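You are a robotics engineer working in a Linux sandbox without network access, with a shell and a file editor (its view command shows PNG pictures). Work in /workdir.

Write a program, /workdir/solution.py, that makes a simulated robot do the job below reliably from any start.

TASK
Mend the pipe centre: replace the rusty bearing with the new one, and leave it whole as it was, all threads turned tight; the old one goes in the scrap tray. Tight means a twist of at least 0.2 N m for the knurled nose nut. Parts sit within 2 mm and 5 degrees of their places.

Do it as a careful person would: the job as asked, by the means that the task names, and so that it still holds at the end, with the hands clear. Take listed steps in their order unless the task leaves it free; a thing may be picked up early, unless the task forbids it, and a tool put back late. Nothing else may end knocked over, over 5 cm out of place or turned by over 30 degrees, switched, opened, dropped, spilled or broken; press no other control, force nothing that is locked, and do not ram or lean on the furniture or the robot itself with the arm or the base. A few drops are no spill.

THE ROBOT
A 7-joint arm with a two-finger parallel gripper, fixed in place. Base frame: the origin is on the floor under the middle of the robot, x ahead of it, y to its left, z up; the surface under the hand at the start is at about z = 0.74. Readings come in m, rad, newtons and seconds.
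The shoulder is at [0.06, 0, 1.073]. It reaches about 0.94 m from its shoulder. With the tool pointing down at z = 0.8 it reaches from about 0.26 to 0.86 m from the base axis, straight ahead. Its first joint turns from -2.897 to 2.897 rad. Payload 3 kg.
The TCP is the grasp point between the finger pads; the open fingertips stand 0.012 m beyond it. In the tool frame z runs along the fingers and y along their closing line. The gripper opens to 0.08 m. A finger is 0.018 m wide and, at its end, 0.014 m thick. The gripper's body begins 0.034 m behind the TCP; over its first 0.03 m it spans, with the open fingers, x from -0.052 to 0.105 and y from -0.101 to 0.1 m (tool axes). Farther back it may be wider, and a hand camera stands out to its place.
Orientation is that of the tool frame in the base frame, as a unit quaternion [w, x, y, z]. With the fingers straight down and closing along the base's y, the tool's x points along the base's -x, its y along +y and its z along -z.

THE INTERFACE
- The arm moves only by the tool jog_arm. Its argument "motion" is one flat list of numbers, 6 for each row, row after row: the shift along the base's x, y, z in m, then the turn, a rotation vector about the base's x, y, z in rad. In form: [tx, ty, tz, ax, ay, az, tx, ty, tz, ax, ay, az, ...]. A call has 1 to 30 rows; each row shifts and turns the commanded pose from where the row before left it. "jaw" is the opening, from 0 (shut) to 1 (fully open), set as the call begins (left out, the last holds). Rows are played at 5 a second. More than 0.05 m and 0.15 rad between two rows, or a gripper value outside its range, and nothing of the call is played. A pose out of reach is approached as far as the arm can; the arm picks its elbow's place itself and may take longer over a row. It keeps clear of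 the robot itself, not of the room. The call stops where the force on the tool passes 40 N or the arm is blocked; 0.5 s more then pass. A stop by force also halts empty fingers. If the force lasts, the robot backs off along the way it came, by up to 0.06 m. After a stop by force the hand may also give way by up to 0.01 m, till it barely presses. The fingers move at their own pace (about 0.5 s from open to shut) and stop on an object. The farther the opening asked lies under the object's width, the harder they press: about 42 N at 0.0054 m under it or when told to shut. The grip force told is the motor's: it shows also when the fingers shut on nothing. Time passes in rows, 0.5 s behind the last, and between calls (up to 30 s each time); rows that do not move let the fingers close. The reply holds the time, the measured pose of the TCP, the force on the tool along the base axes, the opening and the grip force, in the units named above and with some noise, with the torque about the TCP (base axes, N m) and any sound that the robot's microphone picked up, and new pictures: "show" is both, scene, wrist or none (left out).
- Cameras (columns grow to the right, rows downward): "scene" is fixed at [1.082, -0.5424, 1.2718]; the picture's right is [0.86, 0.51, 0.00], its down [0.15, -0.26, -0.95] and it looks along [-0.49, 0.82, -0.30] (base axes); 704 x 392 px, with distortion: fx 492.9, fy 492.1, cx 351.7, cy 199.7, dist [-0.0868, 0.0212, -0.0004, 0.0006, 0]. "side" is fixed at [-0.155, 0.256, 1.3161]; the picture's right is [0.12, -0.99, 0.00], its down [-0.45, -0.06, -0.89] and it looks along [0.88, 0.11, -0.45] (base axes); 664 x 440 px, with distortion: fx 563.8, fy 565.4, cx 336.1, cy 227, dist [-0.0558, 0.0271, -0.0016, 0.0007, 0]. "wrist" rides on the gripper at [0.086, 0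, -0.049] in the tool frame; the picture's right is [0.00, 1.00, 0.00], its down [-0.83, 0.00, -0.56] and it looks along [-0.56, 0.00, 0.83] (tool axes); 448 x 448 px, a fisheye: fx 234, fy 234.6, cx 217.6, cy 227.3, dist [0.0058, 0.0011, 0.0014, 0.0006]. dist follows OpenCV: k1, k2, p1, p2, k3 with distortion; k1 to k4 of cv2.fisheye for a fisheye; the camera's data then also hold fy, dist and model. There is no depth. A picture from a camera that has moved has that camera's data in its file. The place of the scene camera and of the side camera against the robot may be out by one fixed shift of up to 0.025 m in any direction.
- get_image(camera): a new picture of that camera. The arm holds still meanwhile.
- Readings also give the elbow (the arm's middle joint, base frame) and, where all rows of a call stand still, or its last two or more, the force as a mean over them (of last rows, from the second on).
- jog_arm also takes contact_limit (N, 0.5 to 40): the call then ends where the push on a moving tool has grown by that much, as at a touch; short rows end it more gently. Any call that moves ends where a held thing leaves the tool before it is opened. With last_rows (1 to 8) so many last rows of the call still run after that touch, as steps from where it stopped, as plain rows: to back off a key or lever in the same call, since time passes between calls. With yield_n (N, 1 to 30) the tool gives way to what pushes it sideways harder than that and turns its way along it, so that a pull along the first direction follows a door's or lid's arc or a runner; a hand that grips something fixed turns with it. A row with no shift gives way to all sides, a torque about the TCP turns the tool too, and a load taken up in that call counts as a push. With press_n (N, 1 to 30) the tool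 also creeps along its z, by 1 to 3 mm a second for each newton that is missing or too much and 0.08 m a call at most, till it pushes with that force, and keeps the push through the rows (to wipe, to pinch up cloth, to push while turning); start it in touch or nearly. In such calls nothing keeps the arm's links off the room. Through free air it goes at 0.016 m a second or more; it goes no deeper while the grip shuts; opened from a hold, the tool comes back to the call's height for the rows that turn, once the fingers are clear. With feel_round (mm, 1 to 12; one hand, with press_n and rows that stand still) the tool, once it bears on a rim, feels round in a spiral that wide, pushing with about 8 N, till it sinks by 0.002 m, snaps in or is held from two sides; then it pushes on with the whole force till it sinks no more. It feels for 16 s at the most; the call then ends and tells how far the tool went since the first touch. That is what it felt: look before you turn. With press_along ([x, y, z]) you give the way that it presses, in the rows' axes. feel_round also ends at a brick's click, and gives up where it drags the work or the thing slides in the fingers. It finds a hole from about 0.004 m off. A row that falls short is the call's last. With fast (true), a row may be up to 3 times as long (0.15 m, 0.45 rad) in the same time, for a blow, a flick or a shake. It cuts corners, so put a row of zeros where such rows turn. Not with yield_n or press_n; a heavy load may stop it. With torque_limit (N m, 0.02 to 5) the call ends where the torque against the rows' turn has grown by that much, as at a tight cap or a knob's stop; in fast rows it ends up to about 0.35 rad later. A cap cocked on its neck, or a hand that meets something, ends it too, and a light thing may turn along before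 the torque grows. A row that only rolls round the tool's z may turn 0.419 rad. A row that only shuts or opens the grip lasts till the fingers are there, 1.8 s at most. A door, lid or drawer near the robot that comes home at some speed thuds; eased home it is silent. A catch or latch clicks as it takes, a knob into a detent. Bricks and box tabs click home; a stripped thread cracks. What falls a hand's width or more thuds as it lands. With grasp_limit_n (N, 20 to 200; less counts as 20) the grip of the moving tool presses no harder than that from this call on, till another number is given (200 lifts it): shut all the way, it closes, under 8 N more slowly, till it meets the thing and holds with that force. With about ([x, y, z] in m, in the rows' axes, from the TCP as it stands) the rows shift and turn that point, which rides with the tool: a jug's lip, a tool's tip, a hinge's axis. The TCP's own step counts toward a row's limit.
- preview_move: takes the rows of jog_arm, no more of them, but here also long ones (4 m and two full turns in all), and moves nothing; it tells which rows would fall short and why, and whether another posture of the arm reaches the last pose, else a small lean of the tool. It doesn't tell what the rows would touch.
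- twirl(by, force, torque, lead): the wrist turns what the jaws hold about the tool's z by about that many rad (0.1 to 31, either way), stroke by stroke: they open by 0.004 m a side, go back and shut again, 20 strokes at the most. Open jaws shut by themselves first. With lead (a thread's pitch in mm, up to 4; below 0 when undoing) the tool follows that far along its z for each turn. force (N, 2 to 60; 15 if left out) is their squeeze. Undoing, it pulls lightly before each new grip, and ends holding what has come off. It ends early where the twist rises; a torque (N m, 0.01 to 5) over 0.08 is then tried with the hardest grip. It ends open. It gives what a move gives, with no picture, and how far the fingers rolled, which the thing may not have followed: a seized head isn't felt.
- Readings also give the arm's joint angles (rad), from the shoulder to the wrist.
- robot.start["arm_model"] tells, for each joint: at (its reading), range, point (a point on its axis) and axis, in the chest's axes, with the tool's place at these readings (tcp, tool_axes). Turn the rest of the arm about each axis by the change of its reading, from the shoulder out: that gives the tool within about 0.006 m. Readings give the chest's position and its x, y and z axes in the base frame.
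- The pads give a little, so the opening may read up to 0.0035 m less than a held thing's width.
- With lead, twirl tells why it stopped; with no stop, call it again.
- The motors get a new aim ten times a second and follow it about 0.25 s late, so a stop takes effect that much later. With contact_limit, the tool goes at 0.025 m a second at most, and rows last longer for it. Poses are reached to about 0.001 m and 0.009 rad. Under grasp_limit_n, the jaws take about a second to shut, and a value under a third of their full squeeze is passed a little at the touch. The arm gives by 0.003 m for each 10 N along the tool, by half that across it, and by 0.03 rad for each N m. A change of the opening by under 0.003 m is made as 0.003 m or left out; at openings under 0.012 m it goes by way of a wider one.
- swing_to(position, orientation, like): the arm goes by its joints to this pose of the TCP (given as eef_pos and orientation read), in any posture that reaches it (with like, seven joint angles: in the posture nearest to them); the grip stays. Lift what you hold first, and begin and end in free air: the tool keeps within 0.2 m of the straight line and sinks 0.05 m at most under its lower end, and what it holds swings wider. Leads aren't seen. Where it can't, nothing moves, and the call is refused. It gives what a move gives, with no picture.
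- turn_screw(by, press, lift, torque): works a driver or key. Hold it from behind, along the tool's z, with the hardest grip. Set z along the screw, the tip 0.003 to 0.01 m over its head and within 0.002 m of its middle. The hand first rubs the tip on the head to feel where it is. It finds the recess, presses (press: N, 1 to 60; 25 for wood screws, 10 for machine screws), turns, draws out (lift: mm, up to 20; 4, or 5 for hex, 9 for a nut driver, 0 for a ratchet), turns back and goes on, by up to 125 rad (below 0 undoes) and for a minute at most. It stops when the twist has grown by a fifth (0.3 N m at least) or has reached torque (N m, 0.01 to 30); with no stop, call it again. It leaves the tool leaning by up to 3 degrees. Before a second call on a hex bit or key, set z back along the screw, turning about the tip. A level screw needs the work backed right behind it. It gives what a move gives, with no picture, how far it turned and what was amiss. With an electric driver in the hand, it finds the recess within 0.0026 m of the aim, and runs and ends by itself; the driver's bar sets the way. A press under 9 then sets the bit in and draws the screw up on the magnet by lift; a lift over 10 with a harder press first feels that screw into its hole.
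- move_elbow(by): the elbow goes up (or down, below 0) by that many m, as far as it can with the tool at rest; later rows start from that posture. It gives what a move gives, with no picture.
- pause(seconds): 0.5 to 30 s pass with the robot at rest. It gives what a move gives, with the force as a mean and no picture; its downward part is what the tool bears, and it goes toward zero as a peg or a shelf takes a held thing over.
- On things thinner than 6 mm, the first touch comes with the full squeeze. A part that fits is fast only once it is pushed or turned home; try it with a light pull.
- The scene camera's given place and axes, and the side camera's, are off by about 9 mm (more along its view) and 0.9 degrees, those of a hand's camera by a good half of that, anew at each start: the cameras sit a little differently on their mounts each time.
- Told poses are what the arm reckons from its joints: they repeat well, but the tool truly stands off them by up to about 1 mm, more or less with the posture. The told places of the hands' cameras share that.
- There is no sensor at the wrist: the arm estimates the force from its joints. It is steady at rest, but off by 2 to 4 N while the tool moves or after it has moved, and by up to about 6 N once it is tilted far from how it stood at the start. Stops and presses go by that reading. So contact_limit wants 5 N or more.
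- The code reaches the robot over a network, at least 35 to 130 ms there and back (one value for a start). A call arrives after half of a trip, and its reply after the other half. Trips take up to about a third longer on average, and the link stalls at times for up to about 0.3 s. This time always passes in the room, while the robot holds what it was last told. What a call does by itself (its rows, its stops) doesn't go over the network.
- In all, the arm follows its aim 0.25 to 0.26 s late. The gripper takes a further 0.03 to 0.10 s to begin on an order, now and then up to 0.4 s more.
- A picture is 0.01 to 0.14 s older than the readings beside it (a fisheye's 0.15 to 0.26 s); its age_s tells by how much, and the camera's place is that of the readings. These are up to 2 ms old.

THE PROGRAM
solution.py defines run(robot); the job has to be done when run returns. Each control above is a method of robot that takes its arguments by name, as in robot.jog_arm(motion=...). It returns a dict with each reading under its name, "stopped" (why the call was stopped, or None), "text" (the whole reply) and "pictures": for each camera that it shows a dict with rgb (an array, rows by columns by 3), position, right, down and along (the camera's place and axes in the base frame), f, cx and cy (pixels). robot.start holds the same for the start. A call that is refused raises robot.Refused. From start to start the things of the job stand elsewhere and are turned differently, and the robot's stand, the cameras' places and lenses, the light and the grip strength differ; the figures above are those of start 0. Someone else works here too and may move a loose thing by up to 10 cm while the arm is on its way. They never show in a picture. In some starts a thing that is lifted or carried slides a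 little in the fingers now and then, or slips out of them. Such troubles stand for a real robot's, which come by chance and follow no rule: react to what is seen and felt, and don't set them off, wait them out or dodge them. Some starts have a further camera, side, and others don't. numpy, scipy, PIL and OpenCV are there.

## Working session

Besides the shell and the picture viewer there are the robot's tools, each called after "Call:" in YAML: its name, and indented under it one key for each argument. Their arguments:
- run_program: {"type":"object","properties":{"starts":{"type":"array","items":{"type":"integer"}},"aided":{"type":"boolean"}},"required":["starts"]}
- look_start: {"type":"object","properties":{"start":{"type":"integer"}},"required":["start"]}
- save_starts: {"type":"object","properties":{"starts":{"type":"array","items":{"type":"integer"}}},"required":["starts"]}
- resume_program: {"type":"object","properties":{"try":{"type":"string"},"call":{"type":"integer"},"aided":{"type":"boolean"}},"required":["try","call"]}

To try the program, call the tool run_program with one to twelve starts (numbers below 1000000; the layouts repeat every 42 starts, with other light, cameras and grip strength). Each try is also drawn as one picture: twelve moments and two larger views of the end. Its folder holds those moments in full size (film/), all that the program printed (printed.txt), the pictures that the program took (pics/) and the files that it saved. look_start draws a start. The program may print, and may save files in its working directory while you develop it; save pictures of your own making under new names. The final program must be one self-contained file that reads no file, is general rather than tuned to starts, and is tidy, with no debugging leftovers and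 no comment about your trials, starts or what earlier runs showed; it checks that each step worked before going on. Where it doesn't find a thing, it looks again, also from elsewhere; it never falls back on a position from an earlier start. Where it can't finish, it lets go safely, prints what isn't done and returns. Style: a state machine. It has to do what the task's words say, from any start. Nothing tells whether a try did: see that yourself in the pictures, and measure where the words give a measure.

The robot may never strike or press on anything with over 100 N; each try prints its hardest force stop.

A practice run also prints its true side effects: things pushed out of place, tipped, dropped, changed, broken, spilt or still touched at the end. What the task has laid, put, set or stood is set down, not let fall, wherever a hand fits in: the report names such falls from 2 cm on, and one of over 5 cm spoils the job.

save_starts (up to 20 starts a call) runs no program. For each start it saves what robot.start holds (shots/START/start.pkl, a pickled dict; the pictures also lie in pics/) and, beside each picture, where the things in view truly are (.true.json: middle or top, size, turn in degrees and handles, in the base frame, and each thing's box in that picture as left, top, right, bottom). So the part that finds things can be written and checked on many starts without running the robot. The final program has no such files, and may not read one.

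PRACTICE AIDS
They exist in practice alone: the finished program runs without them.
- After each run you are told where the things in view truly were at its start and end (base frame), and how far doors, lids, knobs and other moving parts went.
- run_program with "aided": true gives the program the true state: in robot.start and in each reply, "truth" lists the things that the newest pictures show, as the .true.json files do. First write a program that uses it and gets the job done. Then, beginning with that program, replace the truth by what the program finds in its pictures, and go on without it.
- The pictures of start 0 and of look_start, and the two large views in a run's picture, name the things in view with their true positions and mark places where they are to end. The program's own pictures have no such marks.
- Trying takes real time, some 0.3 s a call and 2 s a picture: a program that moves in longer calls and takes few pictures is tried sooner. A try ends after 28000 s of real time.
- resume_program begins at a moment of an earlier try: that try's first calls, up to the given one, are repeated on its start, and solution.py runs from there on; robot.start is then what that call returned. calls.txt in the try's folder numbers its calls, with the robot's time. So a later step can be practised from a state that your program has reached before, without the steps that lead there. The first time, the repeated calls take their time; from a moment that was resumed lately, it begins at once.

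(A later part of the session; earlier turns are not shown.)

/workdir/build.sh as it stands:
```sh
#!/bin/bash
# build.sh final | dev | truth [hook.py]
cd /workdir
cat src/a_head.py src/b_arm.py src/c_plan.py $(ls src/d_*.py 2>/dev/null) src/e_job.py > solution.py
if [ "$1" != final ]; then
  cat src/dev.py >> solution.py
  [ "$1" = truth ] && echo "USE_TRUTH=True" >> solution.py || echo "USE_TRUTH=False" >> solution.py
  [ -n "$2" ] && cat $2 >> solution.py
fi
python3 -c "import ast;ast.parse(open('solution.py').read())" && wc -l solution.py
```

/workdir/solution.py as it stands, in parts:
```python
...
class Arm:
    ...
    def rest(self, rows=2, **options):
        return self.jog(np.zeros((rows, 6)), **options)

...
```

Call:
run_program:
  starts: [160,161,163,164,165,169,172,175,178,180,194,204]

```text
start 160: the program ran to its end; ended at 803 s after 571 calls; force stops 0; side effects: none; picture: runs/024_start160/film.png
truly, at the start (base frame, m): new bearing middle [0.357, 0.631, 0.746], turned 136.0 degrees; centre cone middle [0.488, 0.559, 0.802], turned -45.0 degrees; retaining collar middle [0.488, 0.559, 0.828], turned -45.0 degrees; knurled nose nut middle [0.488, 0.559, 0.838], turned -45.0 degrees; centre scrap top [0.684, 0.39, 0.744], turned -9.0 degrees
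truly, at the end (base frame, m): new bearing middle [0.488, 0.559, 0.79], turned 139.0 degrees; centre cone middle [0.488, 0.559, 0.802], turned -45.0 degrees; retaining collar middle [0.489, 0.559, 0.828], turned -79.0 degrees; knurled nose nut middle [0.488, 0.559, 0.838], turned 155.0 degrees; rusty bearing middle [0.681, 0.386, 0.75], turned -95.0 degrees; centre scrap top [0.684, 0.39, 0.744], turned -9.0 degrees; leaflet middle [0.613, 0.789, 0.873], turned -63.0 degrees; scrap tray middle [0.684, 0.39, 0.752], turned -9.0 degrees
fetch, spacer: the jaws shut to 0 mm, which is not the spacer
The nose nut holds against 0.33 N m.
Done: the pipe centre is mended.

start 161: the program ran to its end; ended at 778 s after 549 calls; force stops 0; side effects: none; picture: runs/024_start161/film.png
truly, at the start (base frame, m): new bearing middle [0.42, 0.578, 0.746], turned 144.0 degrees; centre cone middle [0.523, 0.453, 0.802], turned -45.0 degrees; retaining collar middle [0.523, 0.453, 0.828], turned -45.0 degrees; knurled nose nut middle [0.523, 0.453, 0.838], turned -45.0 degrees; centre scrap top [0.651, 0.288, 0.744], turned -32.0 degrees
truly, at the end (base frame, m): new bearing middle [0.523, 0.453, 0.79], turned 144.0 degrees; centre cone middle [0.523, 0.453, 0.802], turned -135.0 degrees; retaining collar middle [0.523, 0.453, 0.828], turned -94.0 degrees; knurled nose nut middle [0.523, 0.453, 0.838], turned -37.0 degrees; rusty bearing middle [0.654, 0.289, 0.75], turned -19.0 degrees; centre scrap top [0.651, 0.288, 0.744], turned -32.0 degrees; scrap tray middle [0.651, 0.288, 0.752], turned -32.0 degrees; leaflet middle [0.791, 0.586, 0.873], turned -41.0 degrees
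The nose nut holds against 0.25 N m.
Done: the pipe centre is mended.

start 163: the program ran to its end; ended at 772 s after 555 calls; force stops 2, the hardest at 40 N; side effects: none; picture: runs/024_start163/film.png
truly, at the start (base frame, m): new bearing middle [0.616, 0.23, 0.746], turned 88.0 degrees; centre cone middle [0.64, 0.1, 0.802], turned -90.0 degrees; retaining collar middle [0.64, 0.1, 0.828], turned -90.0 degrees; knurled nose nut middle [0.64, 0.1, 0.838], turned -90.0 degrees; centre scrap top [0.651, -0.19, 0.744], turned -119.0 degrees
truly, at the end (base frame, m): new bearing middle [0.64, 0.1, 0.79], turned 90.0 degrees; centre cone middle [0.64, 0.1, 0.802], turned -90.0 degrees; retaining collar middle [0.639, 0.1, 0.828], turned -92.0 degrees; knurled nose nut middle [0.64, 0.1, 0.838], turned 74.0 degrees; rusty bearing middle [0.655, -0.182, 0.75], turned 168.0 degrees; centre scrap top [0.651, -0.19, 0.744], turned -119.0 degrees; leaflet middle [0.922, 0.175, 0.873], turned -103.0 degrees; scrap tray middle [0.651, -0.19, 0.752], turned -119.0 degrees
The nose nut holds against 0.28 N m.
Done: the pipe centre is mended.

start 164: the program ran to its end; ended at 798 s after 565 calls; force stops 0; side effects: none; picture: runs/024_start164/film.png
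truly, at the start (base frame, m): new bearing middle [0.432, 0.366, 0.746], turned -135.0 degrees; centre cone middle [0.453, 0.523, 0.802], turned -45.0 degrees; retaining collar middle [0.453, 0.523, 0.828], turned -45.0 degrees; knurled nose nut middle [0.453, 0.523, 0.838], turned -45.0 degrees; centre scrap top [0.705, 0.443, 0.744], turned -11.0 degrees; scrap tray middle [0.705, 0.443, 0.752], turned -11.0 degrees
truly, at the end (base frame, m): new bearing middle [0.453, 0.523, 0.79], turned -112.0 degrees; centre cone middle [0.453, 0.523, 0.802], turned -60.0 degrees; retaining collar middle [0.453, 0.523, 0.828], turned -50.0 degrees; knurled nose nut middle [0.453, 0.523, 0.838], turned -130.0 degrees; rusty bearing middle [0.703, 0.448, 0.75], turned -138.0 degrees; centre scrap top [0.705, 0.443, 0.744], turned -11.0 degrees; leaflet middle [0.536, 0.737, 0.873], turned -43.0 degrees; scrap tray middle [0.705, 0.443, 0.752], turned -11.0 degrees
fetch, small bearing: the jaws shut to 0 mm, which is not the small bearing
The nose nut holds against 0.23 N m.
Done: the pipe centre is mended.

start 165: the program ran to its end; ended at 790 s after 554 calls; force stops 0; side effects: none; picture: runs/024_start165/film.png
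truly, at the start (base frame, m): new bearing middle [0.263, 0.684, 0.746], turned -134.0 degrees; centre cone middle [0.488, 0.559, 0.802], turned -45.0 degrees; retaining collar middle [0.488, 0.559, 0.828], turned -45.0 degrees; knurled nose nut middle [0.488, 0.559, 0.838], turned -45.0 degrees; centre scrap top [0.653, 0.261, 0.744], turned -46.0 degrees
truly, at the end (base frame, m): new bearing middle [0.488, 0.559, 0.79], turned -140.0 degrees; centre cone middle [0.488, 0.559, 0.802], turned -15.0 degrees; retaining collar middle [0.488, 0.558, 0.828], turned -64.0 degrees; knurled nose nut middle [0.488, 0.559, 0.838], turned 110.0 degrees; rusty bearing middle [0.65, 0.264, 0.75], turned -178.0 degrees; centre scrap top [0.653, 0.261, 0.744], turned -46.0 degrees; leaflet middle [0.764, 0.736, 0.873], turned -47.0 degrees; scrap tray middle [0.653, 0.261, 0.752], turned -46.0 degrees
The nose nut holds against 0.36 N m.
Done: the pipe centre is mended.

start 169: the program ran to its end; ended at 1160 s after 770 calls; force stops 0; side effects: none; picture: runs/024_start169/film.png
truly, at the start (base frame, m): new bearing middle [0.44, 0.795, 0.746], turned -98.0 degrees; centre cone middle [0.488, 0.488, 0.802], turned -45.0 degrees; retaining collar middle [0.488, 0.488, 0.828], turned -45.0 degrees; knurled nose nut middle [0.488, 0.488, 0.838], turned -45.0 degrees; centre scrap top [0.663, 0.34, 0.744], turned -6.0 degrees
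truly, at the end (base frame, m): new bearing middle [0.488, 0.488, 0.79], turned -157.0 degrees; centre cone middle [0.488, 0.488, 0.802], turned -47.0 degrees; retaining collar middle [0.488, 0.488, 0.828], turned -32.0 degrees; knurled nose nut middle [0.488, 0.488, 0.838], turned -47.0 degrees; rusty bearing middle [0.662, 0.345, 0.75], turned -31.0 degrees; centre scrap top [0.663, 0.34, 0.744], turned -6.0 degrees; leaflet middle [0.706, 0.589, 0.873], turned -47.0 degrees; scrap tray middle [0.663, 0.34, 0.752], turned -6.0 degrees
park, spacer: it slipped out of the fingers
fetch_awkward, spacer: the jaws shut to 0 mm, which is not the spacer
fetch_awkward, spacer: it slipped out of the fingers
fit, nose nut: it slipped out of the fingers
fit, nose nut: it slipped out of the fingers
fetch, nose nut: it slipped out of the fingers
The nose nut holds against 0.29 N m.
Done: the pipe centre is mended.

start 172: the program ran to its end; ended at 784 s after 580 calls; force stops 0; side effects: none; picture: runs/024_start172/film.png
truly, at the start (base frame, m): new bearing middle [0.515, 0.669, 0.746], turned -138.0 degrees; centre cone middle [0.594, 0.523, 0.802], turned -45.0 degrees; retaining collar middle [0.594, 0.523, 0.828], turned -45.0 degrees; knurled nose nut middle [0.594, 0.523, 0.838], turned -45.0 degrees; centre scrap top [0.797, 0.308, 0.744], turned -29.0 degrees
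truly, at the end (base frame, m): new bearing middle [0.594, 0.523, 0.79], turned -89.0 degrees; centre cone middle [0.594, 0.523, 0.802], turned -45.0 degrees; retaining collar middle [0.594, 0.524, 0.828], turned -93.0 degrees; knurled nose nut middle [0.594, 0.523, 0.838], turned 32.0 degrees; rusty bearing middle [0.794, 0.311, 0.75], turned -52.0 degrees; centre scrap top [0.797, 0.308, 0.744], turned -29.0 degrees; leaflet middle [0.793, 0.57, 0.873], turned -45.0 degrees; scrap tray middle [0.797, 0.308, 0.752], turned -29.0 degrees
The nose nut holds against 0.33 N m.
Done: the pipe centre is mended.

start 175: the program ran to its end; ended at 816 s after 578 calls; force stops 0; side effects: none; picture: runs/024_start175/film.png
truly, at the start (base frame, m): new bearing middle [0.533, 0.395, 0.746], turned 76.0 degrees; centre cone middle [0.573, 0.502, 0.802], turned 135.0 degrees; retaining collar middle [0.573, 0.502, 0.828], turned 135.0 degrees; knurled nose nut middle [0.573, 0.502, 0.838], turned 135.0 degrees; centre scrap top [0.288, 0.718, 0.744], turned 143.0 degrees; leaflet middle [0.428, 0.264, 0.873], turned 140.0 degrees
truly, at the end (base frame, m): new bearing middle [0.573, 0.502, 0.79], turned -39.0 degrees; centre cone middle [0.573, 0.502, 0.802], turned 120.0 degrees; retaining collar middle [0.573, 0.502, 0.828], turned 117.0 degrees; knurled nose nut middle [0.573, 0.502, 0.838], turned -42.0 degrees; rusty bearing middle [0.282, 0.718, 0.75], turned 75.0 degrees; centre scrap top [0.288, 0.718, 0.744], turned 143.0 degrees; leaflet middle [0.428, 0.264, 0.873], turned 140.0 degrees; scrap tray middle [0.288, 0.718, 0.752], turned 143.0 degrees
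The nose nut holds against 0.26 N m.
Done: the pipe centre is mended.

start 178: the program ran to its end; ended at 785 s after 555 calls; force stops 0; side effects: none; picture: runs/024_start178/film.png
truly, at the start (base frame, m): new bearing middle [0.638, 0.398, 0.746], turned 111.0 degrees; centre cone middle [0.573, 0.502, 0.802], turned 135.0 degrees; retaining collar middle [0.573, 0.502, 0.828], turned 135.0 degrees; knurled nose nut middle [0.573, 0.502, 0.838], turned 135.0 degrees; centre scrap top [0.275, 0.618, 0.744], turned 151.0 degrees; shim case middle [0.007, 0.573, 0.757], turned 129.0 degrees; scrap tray middle [0.275, 0.618, 0.752], turned 151.0 degrees
truly, at the end (base frame, m): new bearing middle [0.573, 0.502, 0.79], turned 106.0 degrees; centre cone middle [0.573, 0.502, 0.802], turned 151.0 degrees; retaining collar middle [0.573, 0.502, 0.828], turned 148.0 degrees; knurled nose nut middle [0.573, 0.502, 0.838], turned -53.0 degrees; rusty bearing middle [0.276, 0.624, 0.75], turned 72.0 degrees; centre scrap top [0.275, 0.618, 0.744], turned 151.0 degrees; leaflet middle [0.46, 0.296, 0.873], turned 123.0 degrees; scrap tray middle [0.275, 0.618, 0.752], turned 151.0 degrees
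The nose nut holds against 0.34 N m.
Done: the pipe centre is mended.

start 180: the program ran to its end; ended at 776 s after 570 calls; force stops 0; side effects: none; picture: runs/024_start180/film.png
truly, at the start (base frame, m): new bearing middle [0.237, 0.82, 0.746], turned 52.0 degrees; centre cone middle [0.417, 0.559, 0.802], turned -45.0 degrees; retaining collar middle [0.417, 0.559, 0.828], turned -45.0 degrees; knurled nose nut middle [0.417, 0.559, 0.838], turned -45.0 degrees; centre scrap top [0.554, 0.355, 0.744], turned -10.0 degrees; scrap tray middle [0.554, 0.355, 0.752], turned -10.0 degrees
truly, at the end (base frame, m): new bearing middle [0.418, 0.559, 0.79], turned 92.0 degrees; centre cone middle [0.418, 0.559, 0.802], turned -73.0 degrees; retaining collar middle [0.417, 0.559, 0.828], turned -34.0 degrees; knurled nose nut middle [0.417, 0.559, 0.838], turned 156.0 degrees; rusty bearing middle [0.553, 0.359, 0.75], turned -128.0 degrees; centre scrap top [0.554, 0.355, 0.744], turned -10.0 degrees; leaflet middle [0.558, 0.791, 0.873], turned -50.0 degrees; scrap tray middle [0.554, 0.355, 0.752], turned -10.0 degrees
The nose nut holds against 0.25 N m.
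Done: the pipe centre is mended.

start 194: the program ran to its end; ended at 856 s after 642 calls; force stops 0; side effects: none; picture: runs/024_start194/film.png
truly, at the start (base frame, m): new bearing middle [0.364, 0.66, 0.746], turned -169.0 degrees; centre cone middle [0.629, 0.559, 0.802], turned -45.0 degrees; retaining collar middle [0.629, 0.559, 0.828], turned -45.0 degrees; knurled nose nut middle [0.629, 0.559, 0.838], turned -45.0 degrees; centre scrap top [0.763, 0.3, 0.744], turned -61.0 degrees
truly, at the end (base frame, m): new bearing middle [0.629, 0.558, 0.79], turned -175.0 degrees; centre cone middle [0.629, 0.558, 0.802], turned -45.0 degrees; retaining collar middle [0.629, 0.558, 0.828], turned -38.0 degrees; knurled nose nut middle [0.629, 0.559, 0.838], turned -49.0 degrees; rusty bearing middle [0.762, 0.304, 0.75], turned -171.0 degrees; centre scrap top [0.763, 0.3, 0.744], turned -61.0 degrees; leaflet middle [0.842, 0.695, 0.873], turned -47.0 degrees; scrap tray middle [0.763, 0.3, 0.752], turned -61.0 degrees
fetch, collar: the jaws shut to 0 mm, which is not the collar
tighten, nose nut: it turns under 0.18 N m
The nose nut holds against 0.26 N m.
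Done: the pipe centre is mended.

start 204: the program ran to its end; ended at 829 s after 591 calls; force stops 0; side effects: none; picture: runs/024_start204/film.png
truly, at the start (base frame, m): new bearing middle [0.666, 0.561, 0.746], turned -54.0 degrees; centre cone middle [0.594, 0.523, 0.802], turned -45.0 degrees; retaining collar middle [0.594, 0.523, 0.828], turned -45.0 degrees; knurled nose nut middle [0.594, 0.523, 0.838], turned -45.0 degrees; centre scrap top [0.735, 0.303, 0.744], turned -30.0 degrees
truly, at the end (base frame, m): new bearing middle [0.594, 0.523, 0.79], turned -114.0 degrees; centre cone middle [0.594, 0.523, 0.802], turned -61.0 degrees; retaining collar middle [0.595, 0.523, 0.828], turned -95.0 degrees; knurled nose nut middle [0.594, 0.523, 0.838], turned -164.0 degrees; rusty bearing middle [0.735, 0.31, 0.75], turned -110.0 degrees; centre scrap top [0.735, 0.303, 0.744], turned -30.0 degrees; leaflet middle [0.839, 0.675, 0.873], turned -64.0 degrees; scrap tray middle [0.735, 0.303, 0.752], turned -30.0 degrees
The nose nut holds against 0.22 N m.
Done: the pipe centre is mended.
```

View /workdir/runs/024_start169/film.png

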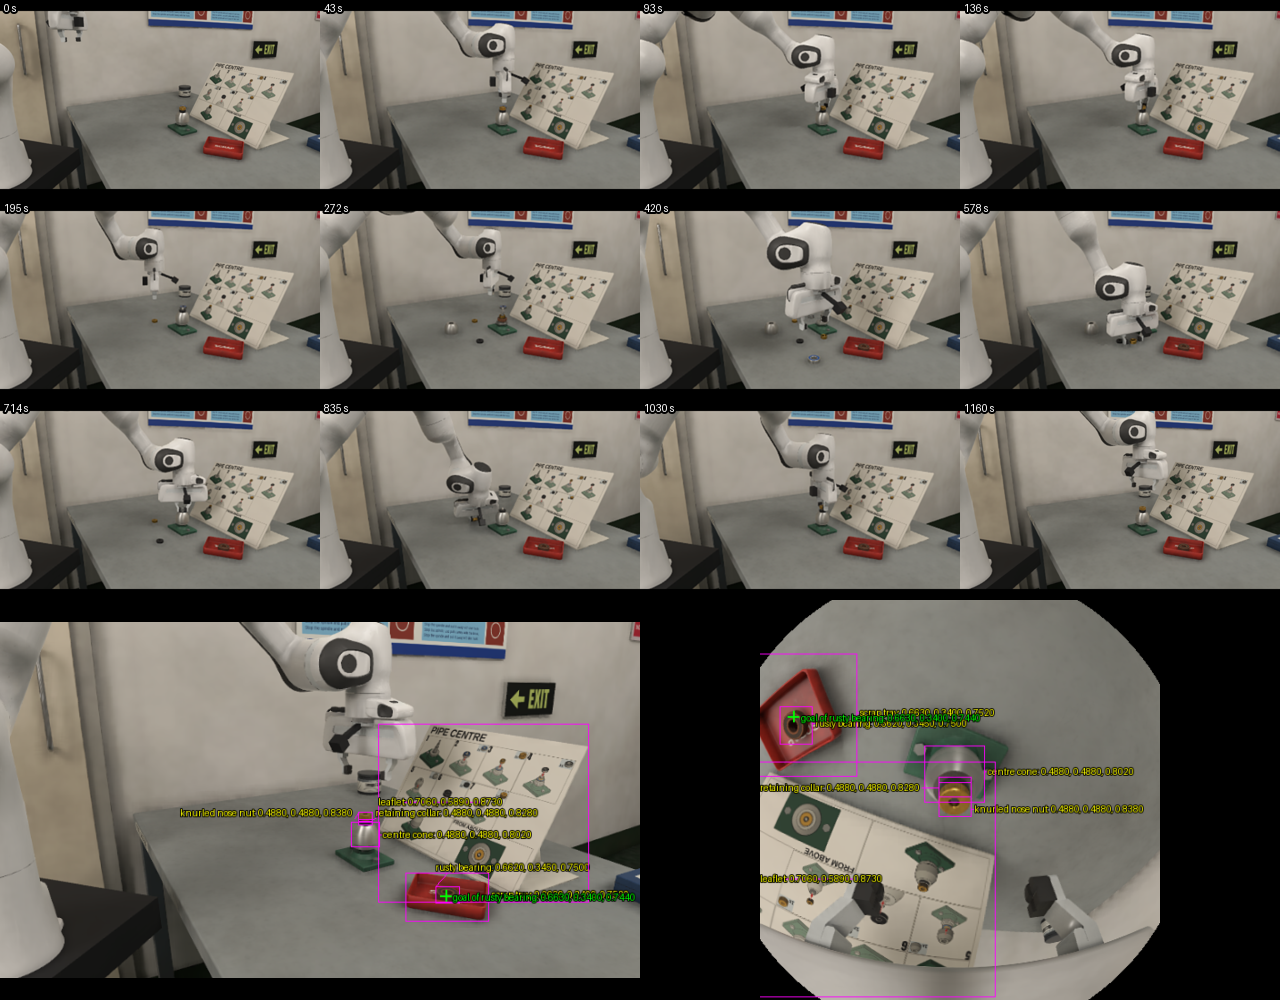

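```bash
cd /workdir; ls runs/024_start169 runs/024_start169/film; ls runs/024_start169/pics | wc -l
```

```text
runs/024_start169:
calls.txt
film
film.png
pics
printed.txt
solution.py

runs/024_start169/film:
00_0s.png
01_43s.png
02_93s.png
03_136s.png
04_195s.png
05_272s.png
06_420s.png
07_578s.png
08_714s.png
09_835s.png
10_1030s.png
11_1160s.png
134
```

```bash
cd /workdir && cat > hook6.py <<'EOF'
def DEV_HOOK(job,tap):
    job.arm.rest(7)   # practice: other timing than in the earlier tries of these starts
EOF
./build.sh dev hook6.py
```

```text
1619 solution.py
```

Call:
run_program:
  starts: [95,101,109,117,146,149,169,86,90,127,148,153]
  aided: true

```text
start 95: the program ran to its end; ended at 863 s after 629 calls; force stops 0; side effects: none; picture: runs/025_start95/film.png
truly, at the start (base frame, m): new bearing middle [0.271, 0.707, 0.746], turned -74.0 degrees; centre cone middle [0.382, 0.594, 0.802], turned -45.0 degrees; retaining collar middle [0.382, 0.594, 0.828], turned -45.0 degrees; knurled nose nut middle [0.382, 0.594, 0.838], turned -45.0 degrees; centre scrap top [0.655, 0.453, 0.744], turned -84.0 degrees
truly, at the end (base frame, m): new bearing middle [0.382, 0.594, 0.79], turned -70.0 degrees; centre cone middle [0.382, 0.594, 0.802], turned -15.0 degrees; retaining collar middle [0.382, 0.594, 0.828], turned -65.0 degrees; knurled nose nut middle [0.382, 0.594, 0.838], turned 1.0 degrees; rusty bearing middle [0.66, 0.459, 0.75], turned -81.0 degrees; centre scrap top [0.655, 0.454, 0.744], turned -84.0 degrees; leaflet middle [0.556, 0.831, 0.873], turned -47.0 degrees; scrap tray middle [0.655, 0.454, 0.752], turned -84.0 degrees
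#196 park, spacer: it slipped out of the fingers
#291 fetch, spacer: it slipped out of the fingers
#314 fetch_awkward, spacer: it slipped out of the fingers
#371 fetch, small bearing: the jaws shut to 0 mm, which is not the small bearing
#627 The nose nut holds against 0.25 N m.
#629 Done: the pipe centre is mended.

start 101: the program ran to its end; ended at 921 s after 619 calls; force stops 0; side effects: none; picture: runs/025_start101/film.png
truly, at the start (base frame, m): new bearing middle [0.215, 0.723, 0.746], turned -54.0 degrees; centre cone middle [0.453, 0.594, 0.802], turned -45.0 degrees; retaining collar middle [0.453, 0.594, 0.828], turned -45.0 degrees; knurled nose nut middle [0.453, 0.594, 0.838], turned -45.0 degrees; centre scrap top [0.728, 0.349, 0.744], turned -55.0 degrees
truly, at the end (base frame, m): new bearing middle [0.453, 0.594, 0.79], turned -60.0 degrees; centre cone middle [0.452, 0.594, 0.802], turned -41.0 degrees; retaining collar middle [0.452, 0.593, 0.828], turned -46.0 degrees; knurled nose nut middle [0.453, 0.594, 0.838], turned 132.0 degrees; rusty bearing middle [0.722, 0.356, 0.75], turned 168.0 degrees; centre scrap top [0.728, 0.349, 0.744], turned -55.0 degrees; leaflet middle [0.565, 0.835, 0.873], turned -42.0 degrees; scrap tray middle [0.728, 0.349, 0.752], turned -55.0 degrees
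#363 fetch, cone: it slipped out of the fingers
#396 fetch, cone: it slipped out of the fingers
#617 The nose nut holds against 0.21 N m.
#619 Done: the pipe centre is mended.

start 109: the program ran to its end; ended at 1089 s after 722 calls; force stops 0; side effects: none; picture: runs/025_start109/film.png
truly, at the start (base frame, m): new bearing middle [0.472, 0.7, 0.746], turned 55.0 degrees; centre cone middle [0.523, 0.594, 0.802], turned -45.0 degrees; retaining collar middle [0.523, 0.594, 0.828], turned -45.0 degrees; knurled nose nut middle [0.523, 0.594, 0.838], turned -45.0 degrees; centre scrap top [0.646, 0.354, 0.744], turned -30.0 degrees; scrap tray middle [0.646, 0.354, 0.752], turned -30.0 degrees
truly, at the end (base frame, m): new bearing middle [0.524, 0.594, 0.79], turned 47.0 degrees; centre cone middle [0.523, 0.593, 0.802], turned 4.0 degrees; retaining collar middle [0.523, 0.593, 0.828], turned -94.0 degrees; knurled nose nut middle [0.523, 0.594, 0.838], turned 114.0 degrees; rusty bearing middle [0.645, 0.363, 0.75], turned -125.0 degrees; centre scrap top [0.646, 0.354, 0.744], turned -30.0 degrees; leaflet middle [0.64, 0.743, 0.873], turned -44.0 degrees; scrap tray middle [0.646, 0.354, 0.752], turned -30.0 degrees
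#119 park, nose nut: it slipped out of the fingers
#311 fetch, spacer: the jaws shut to 0 mm, which is not the spacer
#414 fit, cone: it slipped out of the fingers
#476 park, cone: it is not where it should lie
#720 The nose nut holds against 0.29 N m.
#722 Done: the pipe centre is mended.

start 117: the program ran to its end; ended at 775 s after 567 calls; force stops 0; side effects: none; picture: runs/025_start117/film.png
truly, at the start (base frame, m): new bearing middle [0.558, 0.337, 0.746], turned 80.0 degrees; centre cone middle [0.573, 0.502, 0.802], turned 135.0 degrees; retaining collar middle [0.573, 0.502, 0.828], turned 135.0 degrees; knurled nose nut middle [0.573, 0.502, 0.838], turned 135.0 degrees; centre scrap top [0.383, 0.644, 0.744], turned 145.0 degrees; leaflet middle [0.36, 0.27, 0.873], turned 138.0 degrees
truly, at the end (base frame, m): new bearing middle [0.573, 0.502, 0.79], turned 76.0 degrees; centre cone middle [0.573, 0.502, 0.802], turned 91.0 degrees; retaining collar middle [0.573, 0.502, 0.828], turned 131.0 degrees; knurled nose nut middle [0.573, 0.502, 0.838], turned 113.0 degrees; rusty bearing middle [0.383, 0.647, 0.75], turned 63.0 degrees; centre scrap top [0.383, 0.643, 0.744], turned 145.0 degrees; scrap tray middle [0.383, 0.643, 0.752], turned 145.0 degrees; leaflet middle [0.36, 0.27, 0.873], turned 138.0 degrees
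#120 park, nose nut: it slipped out of the fingers
#565 The nose nut holds against 0.33 N m.
#567 Done: the pipe centre is mended.

start 146: the program ran to its end; ended at 839 s after 613 calls; force stops 0; side effects: none; picture: runs/025_start146/film.png
truly, at the start (base frame, m): new bearing middle [0.364, 0.685, 0.746], turned -8.0 degrees; centre cone middle [0.488, 0.559, 0.802], turned -45.0 degrees; retaining collar middle [0.488, 0.559, 0.828], turned -45.0 degrees; knurled nose nut middle [0.488, 0.559, 0.838], turned -45.0 degrees; centre scrap top [0.712, 0.257, 0.744], turned -10.0 degrees
truly, at the end (base frame, m): new bearing middle [0.488, 0.559, 0.79], turned -6.0 degrees; centre cone middle [0.488, 0.559, 0.802], turned -30.0 degrees; retaining collar middle [0.489, 0.559, 0.828], turned -78.0 degrees; knurled nose nut middle [0.488, 0.559, 0.838], turned 155.0 degrees; rusty bearing middle [0.71, 0.265, 0.75], turned -106.0 degrees; centre scrap top [0.712, 0.257, 0.744], turned -10.0 degrees; leaflet middle [0.711, 0.689, 0.873], turned -31.0 degrees; scrap tray middle [0.712, 0.257, 0.752], turned -10.0 degrees
#320 fit, small bearing: it slipped out of the fingers
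#399 fetch, cone: the jaws shut to 0 mm, which is not the cone
#611 The nose nut holds against 0.30 N m.
#613 Done: the pipe centre is mended.

start 149: the program ran to its end; ended at 762 s after 563 calls; force stops 0; side effects: none; picture: runs/025_start149/film.png
truly, at the start (base frame, m): new bearing middle [0.372, 0.503, 0.746], turned 103.0 degrees; centre cone middle [0.523, 0.452, 0.802], turned -45.0 degrees; retaining collar middle [0.523, 0.452, 0.828], turned -45.0 degrees; knurled nose nut middle [0.523, 0.452, 0.838], turned -45.0 degrees; centre scrap top [0.665, 0.244, 0.744], turned -55.0 degrees; scrap tray middle [0.665, 0.244, 0.752], turned -55.0 degrees
truly, at the end (base frame, m): new bearing middle [0.523, 0.453, 0.79], turned 104.0 degrees; centre cone middle [0.524, 0.453, 0.802], turned -116.0 degrees; retaining collar middle [0.523, 0.452, 0.828], turned -49.0 degrees; knurled nose nut middle [0.523, 0.452, 0.838], turned -38.0 degrees; rusty bearing middle [0.669, 0.247, 0.75], turned -52.0 degrees; centre scrap top [0.665, 0.244, 0.744], turned -55.0 degrees; leaflet middle [0.736, 0.513, 0.873], turned -49.0 degrees; scrap tray middle [0.665, 0.244, 0.752], turned -55.0 degrees
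#276 fetch, spacer: the jaws shut to 0 mm, which is not the spacer
#561 The nose nut holds against 0.29 N m.
#563 Done: the pipe centre is mended.

start 169: the program ran to its end; ended at 861 s after 578 calls; force stops 0; side effects: none; picture: runs/025_start169/film.png
truly, at the start (base frame, m): new bearing middle [0.44, 0.795, 0.746], turned -98.0 degrees; centre cone middle [0.488, 0.488, 0.802], turned -45.0 degrees; retaining collar middle [0.488, 0.488, 0.828], turned -45.0 degrees; knurled nose nut middle [0.488, 0.488, 0.838], turned -45.0 degrees; centre scrap top [0.663, 0.34, 0.744], turned -6.0 degrees
truly, at the end (base frame, m): new bearing middle [0.488, 0.488, 0.79], turned -173.0 degrees; centre cone middle [0.488, 0.488, 0.802], turned -45.0 degrees; retaining collar middle [0.489, 0.488, 0.828], turned -34.0 degrees; knurled nose nut middle [0.488, 0.488, 0.838], turned -142.0 degrees; rusty bearing middle [0.655, 0.343, 0.75], turned -123.0 degrees; centre scrap top [0.663, 0.34, 0.744], turned -6.0 degrees; leaflet middle [0.706, 0.589, 0.873], turned -47.0 degrees; scrap tray middle [0.663, 0.34, 0.752], turned -6.0 degrees
#576 The nose nut holds against 0.26 N m.
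#578 Done: the pipe centre is mended.

start 86: the program ran to its end; ended at 763 s after 561 calls; force stops 1, the hardest at 40 N; side effects: none; picture: runs/025_start86/film.png
truly, at the start (base frame, m): new bearing middle [0.445, 0.619, 0.746], turned -157.0 degrees; centre cone middle [0.488, 0.488, 0.802], turned -45.0 degrees; retaining collar middle [0.488, 0.488, 0.828], turned -45.0 degrees; knurled nose nut middle [0.488, 0.488, 0.838], turned -45.0 degrees; centre scrap top [0.581, 0.251, 0.744], turned -34.0 degrees
truly, at the end (base frame, m): new bearing middle [0.488, 0.488, 0.79], turned -152.0 degrees; centre cone middle [0.488, 0.488, 0.802], turned -45.0 degrees; retaining collar middle [0.488, 0.487, 0.828], turned -95.0 degrees; knurled nose nut middle [0.488, 0.488, 0.838], turned 125.0 degrees; rusty bearing middle [0.579, 0.256, 0.75], turned -113.0 degrees; centre scrap top [0.581, 0.251, 0.744], turned -34.0 degrees; leaflet middle [0.737, 0.606, 0.873], turned -55.0 degrees; scrap tray middle [0.581, 0.251, 0.752], turned -34.0 degrees
#559 The nose nut holds against 0.29 N m.
#561 Done: the pipe centre is mended.

start 90: the program ran to its end; ended at 783 s after 570 calls; force stops 0; side effects: none; picture: runs/025_start90/film.png
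truly, at the start (base frame, m): new bearing middle [0.382, 0.445, 0.746], turned -127.0 degrees; centre cone middle [0.382, 0.594, 0.802], turned -45.0 degrees; retaining collar middle [0.382, 0.594, 0.828], turned -45.0 degrees; knurled nose nut middle [0.382, 0.594, 0.838], turned -45.0 degrees; centre scrap top [0.517, 0.401, 0.744], turned -34.0 degrees
truly, at the end (base frame, m): new bearing middle [0.382, 0.594, 0.79], turned -135.0 degrees; centre cone middle [0.382, 0.594, 0.802], turned -90.0 degrees; retaining collar middle [0.382, 0.594, 0.828], turned -64.0 degrees; knurled nose nut middle [0.382, 0.594, 0.838], turned -177.0 degrees; rusty bearing middle [0.524, 0.405, 0.75], turned -35.0 degrees; centre scrap top [0.517, 0.4, 0.744], turned -34.0 degrees; leaflet middle [0.506, 0.756, 0.873], turned -59.0 degrees; scrap tray middle [0.517, 0.4, 0.752], turned -34.0 degrees
#197 park, spacer: it slipped out of the fingers
#568 The nose nut holds against 0.29 N m.
#570 Done: the pipe centre is mended.

start 127: the program ran to its end; ended at 901 s after 611 calls; force stops 0; side effects: none; picture: runs/025_start127/film.png
truly, at the start (base frame, m): new bearing middle [0.439, 0.795, 0.746], turned -98.0 degrees; centre cone middle [0.488, 0.488, 0.802], turned -45.0 degrees; retaining collar middle [0.488, 0.488, 0.828], turned -45.0 degrees; knurled nose nut middle [0.488, 0.488, 0.838], turned -45.0 degrees; centre scrap top [0.663, 0.34, 0.744], turned -6.0 degrees; leaflet middle [0.706, 0.589, 0.873], turned -47.0 degrees
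truly, at the end (base frame, m): new bearing middle [0.488, 0.488, 0.79], turned -173.0 degrees; centre cone middle [0.488, 0.488, 0.802], turned -45.0 degrees; retaining collar middle [0.488, 0.488, 0.828], turned -49.0 degrees; knurled nose nut middle [0.488, 0.488, 0.838], turned -8.0 degrees; rusty bearing middle [0.658, 0.344, 0.75], turned -122.0 degrees; centre scrap top [0.663, 0.34, 0.744], turned -6.0 degrees; leaflet middle [0.706, 0.589, 0.873], turned -47.0 degrees; scrap tray middle [0.663, 0.34, 0.752], turned -6.0 degrees
#451 fit, nose nut: it slipped out of the fingers
#609 The nose nut holds against 0.34 N m.
#611 Done: the pipe centre is mended.

start 148: the program ran to its end; ended at 836 s after 622 calls; force stops 0; side effects: none; picture: runs/025_start148/film.png
truly, at the start (base frame, m): new bearing middle [0.684, 0.192, 0.746], turned -49.0 degrees; centre cone middle [0.64, 0.05, 0.802], turned -90.0 degrees; retaining collar middle [0.64, 0.05, 0.828], turned -90.0 degrees; knurled nose nut middle [0.64, 0.05, 0.838], turned -90.0 degrees; centre scrap top [0.726, -0.26, 0.744], turned -78.0 degrees; scrap tray middle [0.726, -0.26, 0.752], turned -78.0 degrees
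truly, at the end (base frame, m): new bearing middle [0.64, 0.05, 0.79], turned -46.0 degrees; centre cone middle [0.64, 0.05, 0.802], turned -91.0 degrees; retaining collar middle [0.64, 0.049, 0.828], turned -82.0 degrees; knurled nose nut middle [0.64, 0.05, 0.838], turned -177.0 degrees; rusty bearing middle [0.727, -0.255, 0.75], turned 153.0 degrees; centre scrap top [0.726, -0.26, 0.744], turned -78.0 degrees; leaflet middle [0.953, -0.061, 0.873], turned -98.0 degrees; scrap tray middle [0.726, -0.26, 0.752], turned -78.0 degrees
#554 tighten, nose nut: it turns under 0.19 N m
#620 The nose nut holds against 0.28 N m.
#622 Done: the pipe centre is mended.

start 153: the program ran to its end; ended at 810 s after 566 calls; force stops 0; side effects: none; picture: runs/025_start153/film.png
truly, at the start (base frame, m): new bearing middle [0.471, 0.657, 0.746], turned -120.0 degrees; centre cone middle [0.559, 0.558, 0.802], turned -45.0 degrees; retaining collar middle [0.559, 0.558, 0.828], turned -45.0 degrees; knurled nose nut middle [0.559, 0.558, 0.838], turned -45.0 degrees; centre scrap top [0.684, 0.316, 0.744], turned -30.0 degrees; scrap tray middle [0.684, 0.316, 0.752], turned -30.0 degrees
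truly, at the end (base frame, m): new bearing middle [0.559, 0.558, 0.79], turned -115.0 degrees; centre cone middle [0.559, 0.558, 0.802], turned -106.0 degrees; retaining collar middle [0.559, 0.558, 0.828], turned -83.0 degrees; knurled nose nut middle [0.559, 0.558, 0.838], turned -115.0 degrees; rusty bearing middle [0.683, 0.321, 0.75], turned -128.0 degrees; centre scrap top [0.684, 0.316, 0.744], turned -30.0 degrees; leaflet middle [0.755, 0.635, 0.873], turned -45.0 degrees; scrap tray middle [0.684, 0.316, 0.752], turned -30.0 degrees
#135 park, collar: it slipped out of the fingers
#564 The nose nut holds against 0.31 N m.
#566 Done: the pipe centre is mended.
```

```bash
cd /workdir && ./build.sh final && md5sum solution.py runs/024_start160/solution.py && grep -c "slipped out" runs/025_*/printed.txt | awk -F: '{s+=$2} END{print "slips in 025:",s}'
```

```text
1556 solution.py
23d99692e1e6e0f2d191cfbcc1ca10c5  solution.py
23d99692e1e6e0f2d191cfbcc1ca10c5  runs/024_start160/solution.py
slips in 025: 12
```

Call:
run_program:
  starts: [1007,2015,3333,4242,5150,6789,12345,54321,777777,999001,40,41]

```text
start 1007: the program ran to its end; ended at 789 s after 571 calls; force stops 1, the hardest at 40 N; side effects: none; picture: runs/026_start1007/film.png
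truly, at the start (base frame, m): new bearing middle [0.339, 0.712, 0.746], turned 107.0 degrees; centre cone middle [0.417, 0.629, 0.802], turned -45.0 degrees; retaining collar middle [0.417, 0.629, 0.828], turned -45.0 degrees; knurled nose nut middle [0.417, 0.629, 0.838], turned -45.0 degrees; centre scrap top [0.617, 0.345, 0.744], turned -73.0 degrees; scrap tray middle [0.617, 0.345, 0.752], turned -73.0 degrees
truly, at the end (base frame, m): new bearing middle [0.417, 0.63, 0.79], turned 114.0 degrees; centre cone middle [0.417, 0.629, 0.802], turned -44.0 degrees; retaining collar middle [0.417, 0.63, 0.828], turned -79.0 degrees; knurled nose nut middle [0.417, 0.629, 0.838], turned -144.0 degrees; rusty bearing middle [0.613, 0.348, 0.75], turned -13.0 degrees; centre scrap top [0.617, 0.345, 0.744], turned -73.0 degrees; leaflet middle [0.615, 0.773, 0.873], turned -30.0 degrees; scrap tray middle [0.617, 0.345, 0.752], turned -73.0 degrees
The nose nut holds against 0.26 N m.
Done: the pipe centre is mended.

start 2015: the program ran to its end; ended at 787 s after 578 calls; force stops 0; side effects: none; picture: runs/026_start2015/film.png
truly, at the start (base frame, m): new bearing middle [0.34, 0.712, 0.746], turned 107.0 degrees; centre cone middle [0.417, 0.629, 0.802], turned -45.0 degrees; retaining collar middle [0.417, 0.629, 0.828], turned -45.0 degrees; knurled nose nut middle [0.417, 0.629, 0.838], turned -45.0 degrees; centre scrap top [0.617, 0.345, 0.744], turned -73.0 degrees; scrap tray middle [0.617, 0.345, 0.752], turned -73.0 degrees
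truly, at the end (base frame, m): new bearing middle [0.418, 0.629, 0.79], turned 84.0 degrees; centre cone middle [0.417, 0.629, 0.802], turned -16.0 degrees; retaining collar middle [0.417, 0.629, 0.828], turned -48.0 degrees; knurled nose nut middle [0.417, 0.629, 0.838], turned 125.0 degrees; rusty bearing middle [0.612, 0.348, 0.75], turned -13.0 degrees; centre scrap top [0.617, 0.345, 0.744], turned -73.0 degrees; leaflet middle [0.615, 0.773, 0.873], turned -30.0 degrees; scrap tray middle [0.617, 0.345, 0.752], turned -73.0 degrees
The nose nut holds against 0.29 N m.
Done: the pipe centre is mended.

start 3333: the program ran to its end; ended at 729 s after 549 calls; force stops 0; side effects: none; picture: runs/026_start3333/film.png
truly, at the start (base frame, m): new bearing middle [0.498, 0.395, 0.746], turned 135.0 degrees; centre cone middle [0.559, 0.488, 0.802], turned -45.0 degrees; retaining collar middle [0.559, 0.488, 0.828], turned -45.0 degrees; knurled nose nut middle [0.559, 0.488, 0.838], turned -45.0 degrees; centre scrap top [0.747, 0.309, 0.744], turned -22.0 degrees; scrap tray middle [0.747, 0.309, 0.752], turned -22.0 degrees
truly, at the end (base frame, m): new bearing middle [0.559, 0.488, 0.79], turned 138.0 degrees; centre cone middle [0.559, 0.488, 0.802], turned -60.0 degrees; retaining collar middle [0.559, 0.488, 0.828], turned -18.0 degrees; knurled nose nut middle [0.559, 0.488, 0.838], turned -126.0 degrees; rusty bearing middle [0.74, 0.309, 0.75], turned -141.0 degrees; centre scrap top [0.747, 0.309, 0.744], turned -22.0 degrees; scrap tray middle [0.747, 0.309, 0.752], turned -22.0 degrees; leaflet middle [0.875, 0.619, 0.873], turned -40.0 degrees
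The nose nut holds against 0.20 N m.
Done: the pipe centre is mended.

start 4242: the program ran to its end; ended at 783 s after 560 calls; force stops 0; side effects: none; picture: runs/026_start4242/film.png
truly, at the start (base frame, m): new bearing middle [0.606, 0.56, 0.746], turned -14.0 degrees; centre cone middle [0.488, 0.559, 0.802], turned -45.0 degrees; retaining collar middle [0.488, 0.559, 0.828], turned -45.0 degrees; knurled nose nut middle [0.488, 0.559, 0.838], turned -45.0 degrees; centre scrap top [0.63, 0.408, 0.744], turned -16.0 degrees
truly, at the end (base frame, m): new bearing middle [0.488, 0.559, 0.79], turned -52.0 degrees; centre cone middle [0.488, 0.559, 0.802], turned -60.0 degrees; retaining collar middle [0.488, 0.558, 0.828], turned -34.0 degrees; knurled nose nut middle [0.488, 0.559, 0.838], turned -129.0 degrees; rusty bearing middle [0.624, 0.403, 0.75], turned -137.0 degrees; centre scrap top [0.63, 0.408, 0.744], turned -16.0 degrees; scrap tray middle [0.63, 0.408, 0.752], turned -16.0 degrees; leaflet middle [0.737, 0.723, 0.873], turned -34.0 degrees
The nose nut holds against 0.24 N m.
Done: the pipe centre is mended.

start 5150: the program ran to its end; ended at 909 s after 633 calls; force stops 0; side effects: none; picture: runs/026_start5150/film.png
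truly, at the start (base frame, m): new bearing middle [0.364, 0.66, 0.746], turned -169.0 degrees; centre cone middle [0.629, 0.559, 0.802], turned -45.0 degrees; retaining collar middle [0.629, 0.559, 0.828], turned -45.0 degrees; knurled nose nut middle [0.629, 0.559, 0.838], turned -45.0 degrees; centre scrap top [0.763, 0.3, 0.744], turned -61.0 degrees
truly, at the end (base frame, m): new bearing middle [0.629, 0.559, 0.79], turned -174.0 degrees; centre cone middle [0.629, 0.559, 0.802], turned -45.0 degrees; retaining collar middle [0.63, 0.558, 0.828], turned -51.0 degrees; knurled nose nut middle [0.629, 0.559, 0.838], turned -41.0 degrees; rusty bearing middle [0.756, 0.301, 0.75], turned -172.0 degrees; centre scrap top [0.763, 0.3, 0.744], turned -61.0 degrees; leaflet middle [0.842, 0.695, 0.873], turned -47.0 degrees; scrap tray middle [0.763, 0.3, 0.752], turned -61.0 degrees
fetch, new bearing: the jaws shut to 0 mm, which is not the new bearing
tighten, nose nut: it turns under 0.20 N m
The nose nut holds against 0.32 N m.
Done: the pipe centre is mended.

start 6789: the program ran to its end; ended at 787 s after 572 calls; force stops 0; side effects: none; picture: runs/026_start6789/film.png
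truly, at the start (base frame, m): new bearing middle [0.471, 0.657, 0.746], turned -120.0 degrees; centre cone middle [0.559, 0.559, 0.802], turned -45.0 degrees; retaining collar middle [0.559, 0.559, 0.828], turned -45.0 degrees; knurled nose nut middle [0.559, 0.559, 0.838], turned -45.0 degrees; centre scrap top [0.684, 0.316, 0.744], turned -30.0 degrees
truly, at the end (base frame, m): new bearing middle [0.558, 0.559, 0.79], turned -115.0 degrees; centre cone middle [0.558, 0.559, 0.802], turned -45.0 degrees; retaining collar middle [0.558, 0.559, 0.828], turned -64.0 degrees; knurled nose nut middle [0.559, 0.559, 0.838], turned -142.0 degrees; rusty bearing middle [0.682, 0.32, 0.75], turned -125.0 degrees; centre scrap top [0.684, 0.316, 0.744], turned -30.0 degrees; leaflet middle [0.755, 0.635, 0.873], turned -45.0 degrees; scrap tray middle [0.684, 0.316, 0.752], turned -30.0 degrees
fetch, small bearing: the jaws shut to 0 mm, which is not the small bearing
The nose nut holds against 0.25 N m.
Done: the pipe centre is mended.

start 12345: the program ran to its end; ended at 809 s after 565 calls; force stops 0; side effects: none; picture: runs/026_start12345/film.png
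truly, at the start (base frame, m): new bearing middle [0.263, 0.684, 0.746], turned -134.0 degrees; centre cone middle [0.488, 0.559, 0.802], turned -45.0 degrees; retaining collar middle [0.488, 0.559, 0.828], turned -45.0 degrees; knurled nose nut middle [0.488, 0.559, 0.838], turned -45.0 degrees; centre scrap top [0.653, 0.261, 0.744], turned -46.0 degrees
truly, at the end (base frame, m): new bearing middle [0.488, 0.559, 0.79], turned -140.0 degrees; centre cone middle [0.488, 0.559, 0.802], turned -75.0 degrees; retaining collar middle [0.487, 0.558, 0.828], turned -64.0 degrees; knurled nose nut middle [0.488, 0.559, 0.838], turned 127.0 degrees; rusty bearing middle [0.652, 0.259, 0.75], turned -163.0 degrees; centre scrap top [0.653, 0.261, 0.744], turned -46.0 degrees; leaflet middle [0.764, 0.736, 0.873], turned -47.0 degrees; scrap tray middle [0.653, 0.261, 0.752], turned -46.0 degrees
The nose nut holds against 0.33 N m.
Done: the pipe centre is mended.

start 54321: the program ran to its end; ended at 742 s after 556 calls; force stops 0; side effects: none; picture: runs/026_start54321/film.png
truly, at the start (base frame, m): new bearing middle [0.498, 0.395, 0.746], turned 135.0 degrees; centre cone middle [0.559, 0.488, 0.802], turned -45.0 degrees; retaining collar middle [0.559, 0.488, 0.828], turned -45.0 degrees; knurled nose nut middle [0.559, 0.488, 0.838], turned -45.0 degrees; centre scrap top [0.747, 0.309, 0.744], turned -22.0 degrees
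truly, at the end (base frame, m): new bearing middle [0.558, 0.488, 0.79], turned 138.0 degrees; centre cone middle [0.559, 0.488, 0.802], turned -45.0 degrees; retaining collar middle [0.558, 0.487, 0.828], turned -108.0 degrees; knurled nose nut middle [0.559, 0.488, 0.838], turned -123.0 degrees; rusty bearing middle [0.748, 0.301, 0.75], turned 25.0 degrees; centre scrap top [0.747, 0.309, 0.744], turned -22.0 degrees; scrap tray middle [0.747, 0.309, 0.752], turned -22.0 degrees; leaflet middle [0.875, 0.619, 0.873], turned -40.0 degrees
park, nose nut: it slipped out of the fingers
The nose nut holds against 0.33 N m.
Done: the pipe centre is mended.

start 777777: the program ran to its end; ended at 886 s after 630 calls; force stops 0; side effects: none; picture: runs/026_start777777/film.png
truly, at the start (base frame, m): new bearing middle [0.348, 0.601, 0.746], turned -83.0 degrees; centre cone middle [0.453, 0.523, 0.802], turned -45.0 degrees; retaining collar middle [0.453, 0.523, 0.828], turned -45.0 degrees; knurled nose nut middle [0.453, 0.523, 0.838], turned -45.0 degrees; centre scrap top [0.583, 0.306, 0.744], turned -27.0 degrees; scrap tray middle [0.583, 0.306, 0.752], turned -27.0 degrees
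truly, at the end (base frame, m): new bearing middle [0.453, 0.524, 0.79], turned -60.0 degrees; centre cone middle [0.452, 0.523, 0.802], turned -75.0 degrees; retaining collar middle [0.452, 0.523, 0.828], turned -93.0 degrees; knurled nose nut middle [0.453, 0.523, 0.838], turned -127.0 degrees; rusty bearing middle [0.585, 0.315, 0.75], turned -68.0 degrees; centre scrap top [0.583, 0.306, 0.744], turned -27.0 degrees; leaflet middle [0.661, 0.663, 0.873], turned -46.0 degrees; scrap tray middle [0.583, 0.306, 0.752], turned -27.0 degrees
fit, new bearing: it slipped out of the fingers
park, new bearing: it slipped out of the fingers
The nose nut holds against 0.35 N m.
Done: the pipe centre is mended.

start 999001: the program ran to its end; ended at 812 s after 594 calls; force stops 0; side effects: none; picture: runs/026_start999001/film.png
truly, at the start (base frame, m): new bearing middle [0.498, 0.612, 0.746], turned -174.0 degrees; centre cone middle [0.453, 0.523, 0.802], turned -45.0 degrees; retaining collar middle [0.453, 0.523, 0.828], turned -45.0 degrees; knurled nose nut middle [0.453, 0.523, 0.838], turned -45.0 degrees; centre scrap top [0.699, 0.473, 0.744], turned -50.0 degrees
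truly, at the end (base frame, m): new bearing middle [0.453, 0.523, 0.79], turned -177.0 degrees; centre cone middle [0.453, 0.523, 0.802], turned -59.0 degrees; retaining collar middle [0.452, 0.523, 0.828], turned -32.0 degrees; knurled nose nut middle [0.453, 0.523, 0.838], turned -139.0 degrees; rusty bearing middle [0.692, 0.475, 0.75], turned -2.0 degrees; centre scrap top [0.699, 0.473, 0.744], turned -50.0 degrees; leaflet middle [0.574, 0.794, 0.873], turned -36.0 degrees; scrap tray middle [0.699, 0.473, 0.752], turned -50.0 degrees
fetch, cone: the jaws shut to 0 mm, which is not the cone
The nose nut holds against 0.27 N m.
Done: the pipe centre is mended.

start 40: the program ran to its end; ended at 616 s after 317 calls; force stops 0; side effects: none; picture: runs/026_start40/film.png
truly, at the start (base frame, m): new bearing middle [0.624, 0.616, 0.746], turned 163.0 degrees; centre cone middle [0.559, 0.558, 0.802], turned -45.0 degrees; retaining collar middle [0.559, 0.558, 0.828], turned -45.0 degrees; knurled nose nut middle [0.559, 0.558, 0.838], turned -45.0 degrees; centre scrap top [0.733, 0.27, 0.744], turned -75.0 degrees
truly, at the end (base frame, m): new bearing middle [0.629, 0.616, 0.746], turned 160.0 degrees; bearing spacer middle [0.34, 0.559, 0.746], turned -45.0 degrees; small front bearing middle [0.419, 0.398, 0.745], turned -45.0 degrees; centre cone middle [0.579, 0.418, 0.76], turned -70.0 degrees; retaining collar middle [0.419, 0.499, 0.744], turned -54.0 degrees; knurled nose nut middle [0.418, 0.621, 0.746], turned 113.0 degrees; rusty bearing middle [0.73, 0.277, 0.75], turned -159.0 degrees; centre scrap top [0.733, 0.27, 0.744], turned -75.0 degrees; leaflet middle [0.799, 0.645, 0.873], turned -46.0 degrees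; scrap tray middle [0.733, 0.27, 0.752], turned -75.0 degrees
fetch_awkward, new bearing: it slipped out of the fingers
fetch_awkward, new bearing: it lies where the hand cannot get at it
fetch_awkward, new bearing: it lies where the hand cannot get at it
fetch_awkward, new bearing: it lies where the hand cannot get at it
fetch_awkward, new bearing: it lies where the hand cannot get at it
fetch_awkward, new bearing: it lies where the hand cannot get at it
fetch_awkward, new bearing: it lies where the hand cannot get at it
fetch_awkward, new bearing: it lies where the hand cannot get at it
Not done: the new bearing is not in its place; the spacer is not in its place; the small bearing is not in its place; the cone is not in its place; the collar is not in its place; the nose nut is not in its place; the nose nut is not tight

start 41: the program ran to its end; ended at 761 s after 564 calls; force stops 0; side effects: none; picture: runs/026_start41/film.png
truly, at the start (base frame, m): new bearing middle [0.34, 0.712, 0.746], turned 107.0 degrees; centre cone middle [0.417, 0.629, 0.802], turned -45.0 degrees; retaining collar middle [0.417, 0.629, 0.828], turned -45.0 degrees; knurled nose nut middle [0.417, 0.629, 0.838], turned -45.0 degrees; centre scrap top [0.617, 0.345, 0.744], turned -73.0 degrees; scrap tray middle [0.617, 0.345, 0.752], turned -73.0 degrees
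truly, at the end (base frame, m): new bearing middle [0.418, 0.629, 0.79], turned 115.0 degrees; centre cone middle [0.418, 0.629, 0.802], turned -15.0 degrees; retaining collar middle [0.418, 0.629, 0.828], turned -49.0 degrees; knurled nose nut middle [0.417, 0.629, 0.838], turned 129.0 degrees; rusty bearing middle [0.612, 0.347, 0.75], turned -13.0 degrees; centre scrap top [0.617, 0.345, 0.744], turned -73.0 degrees; leaflet middle [0.615, 0.773, 0.873], turned -30.0 degrees; scrap tray middle [0.617, 0.345, 0.752], turned -73.0 degrees
The nose nut holds against 0.21 N m.
Done: the pipe centre is mended.
```

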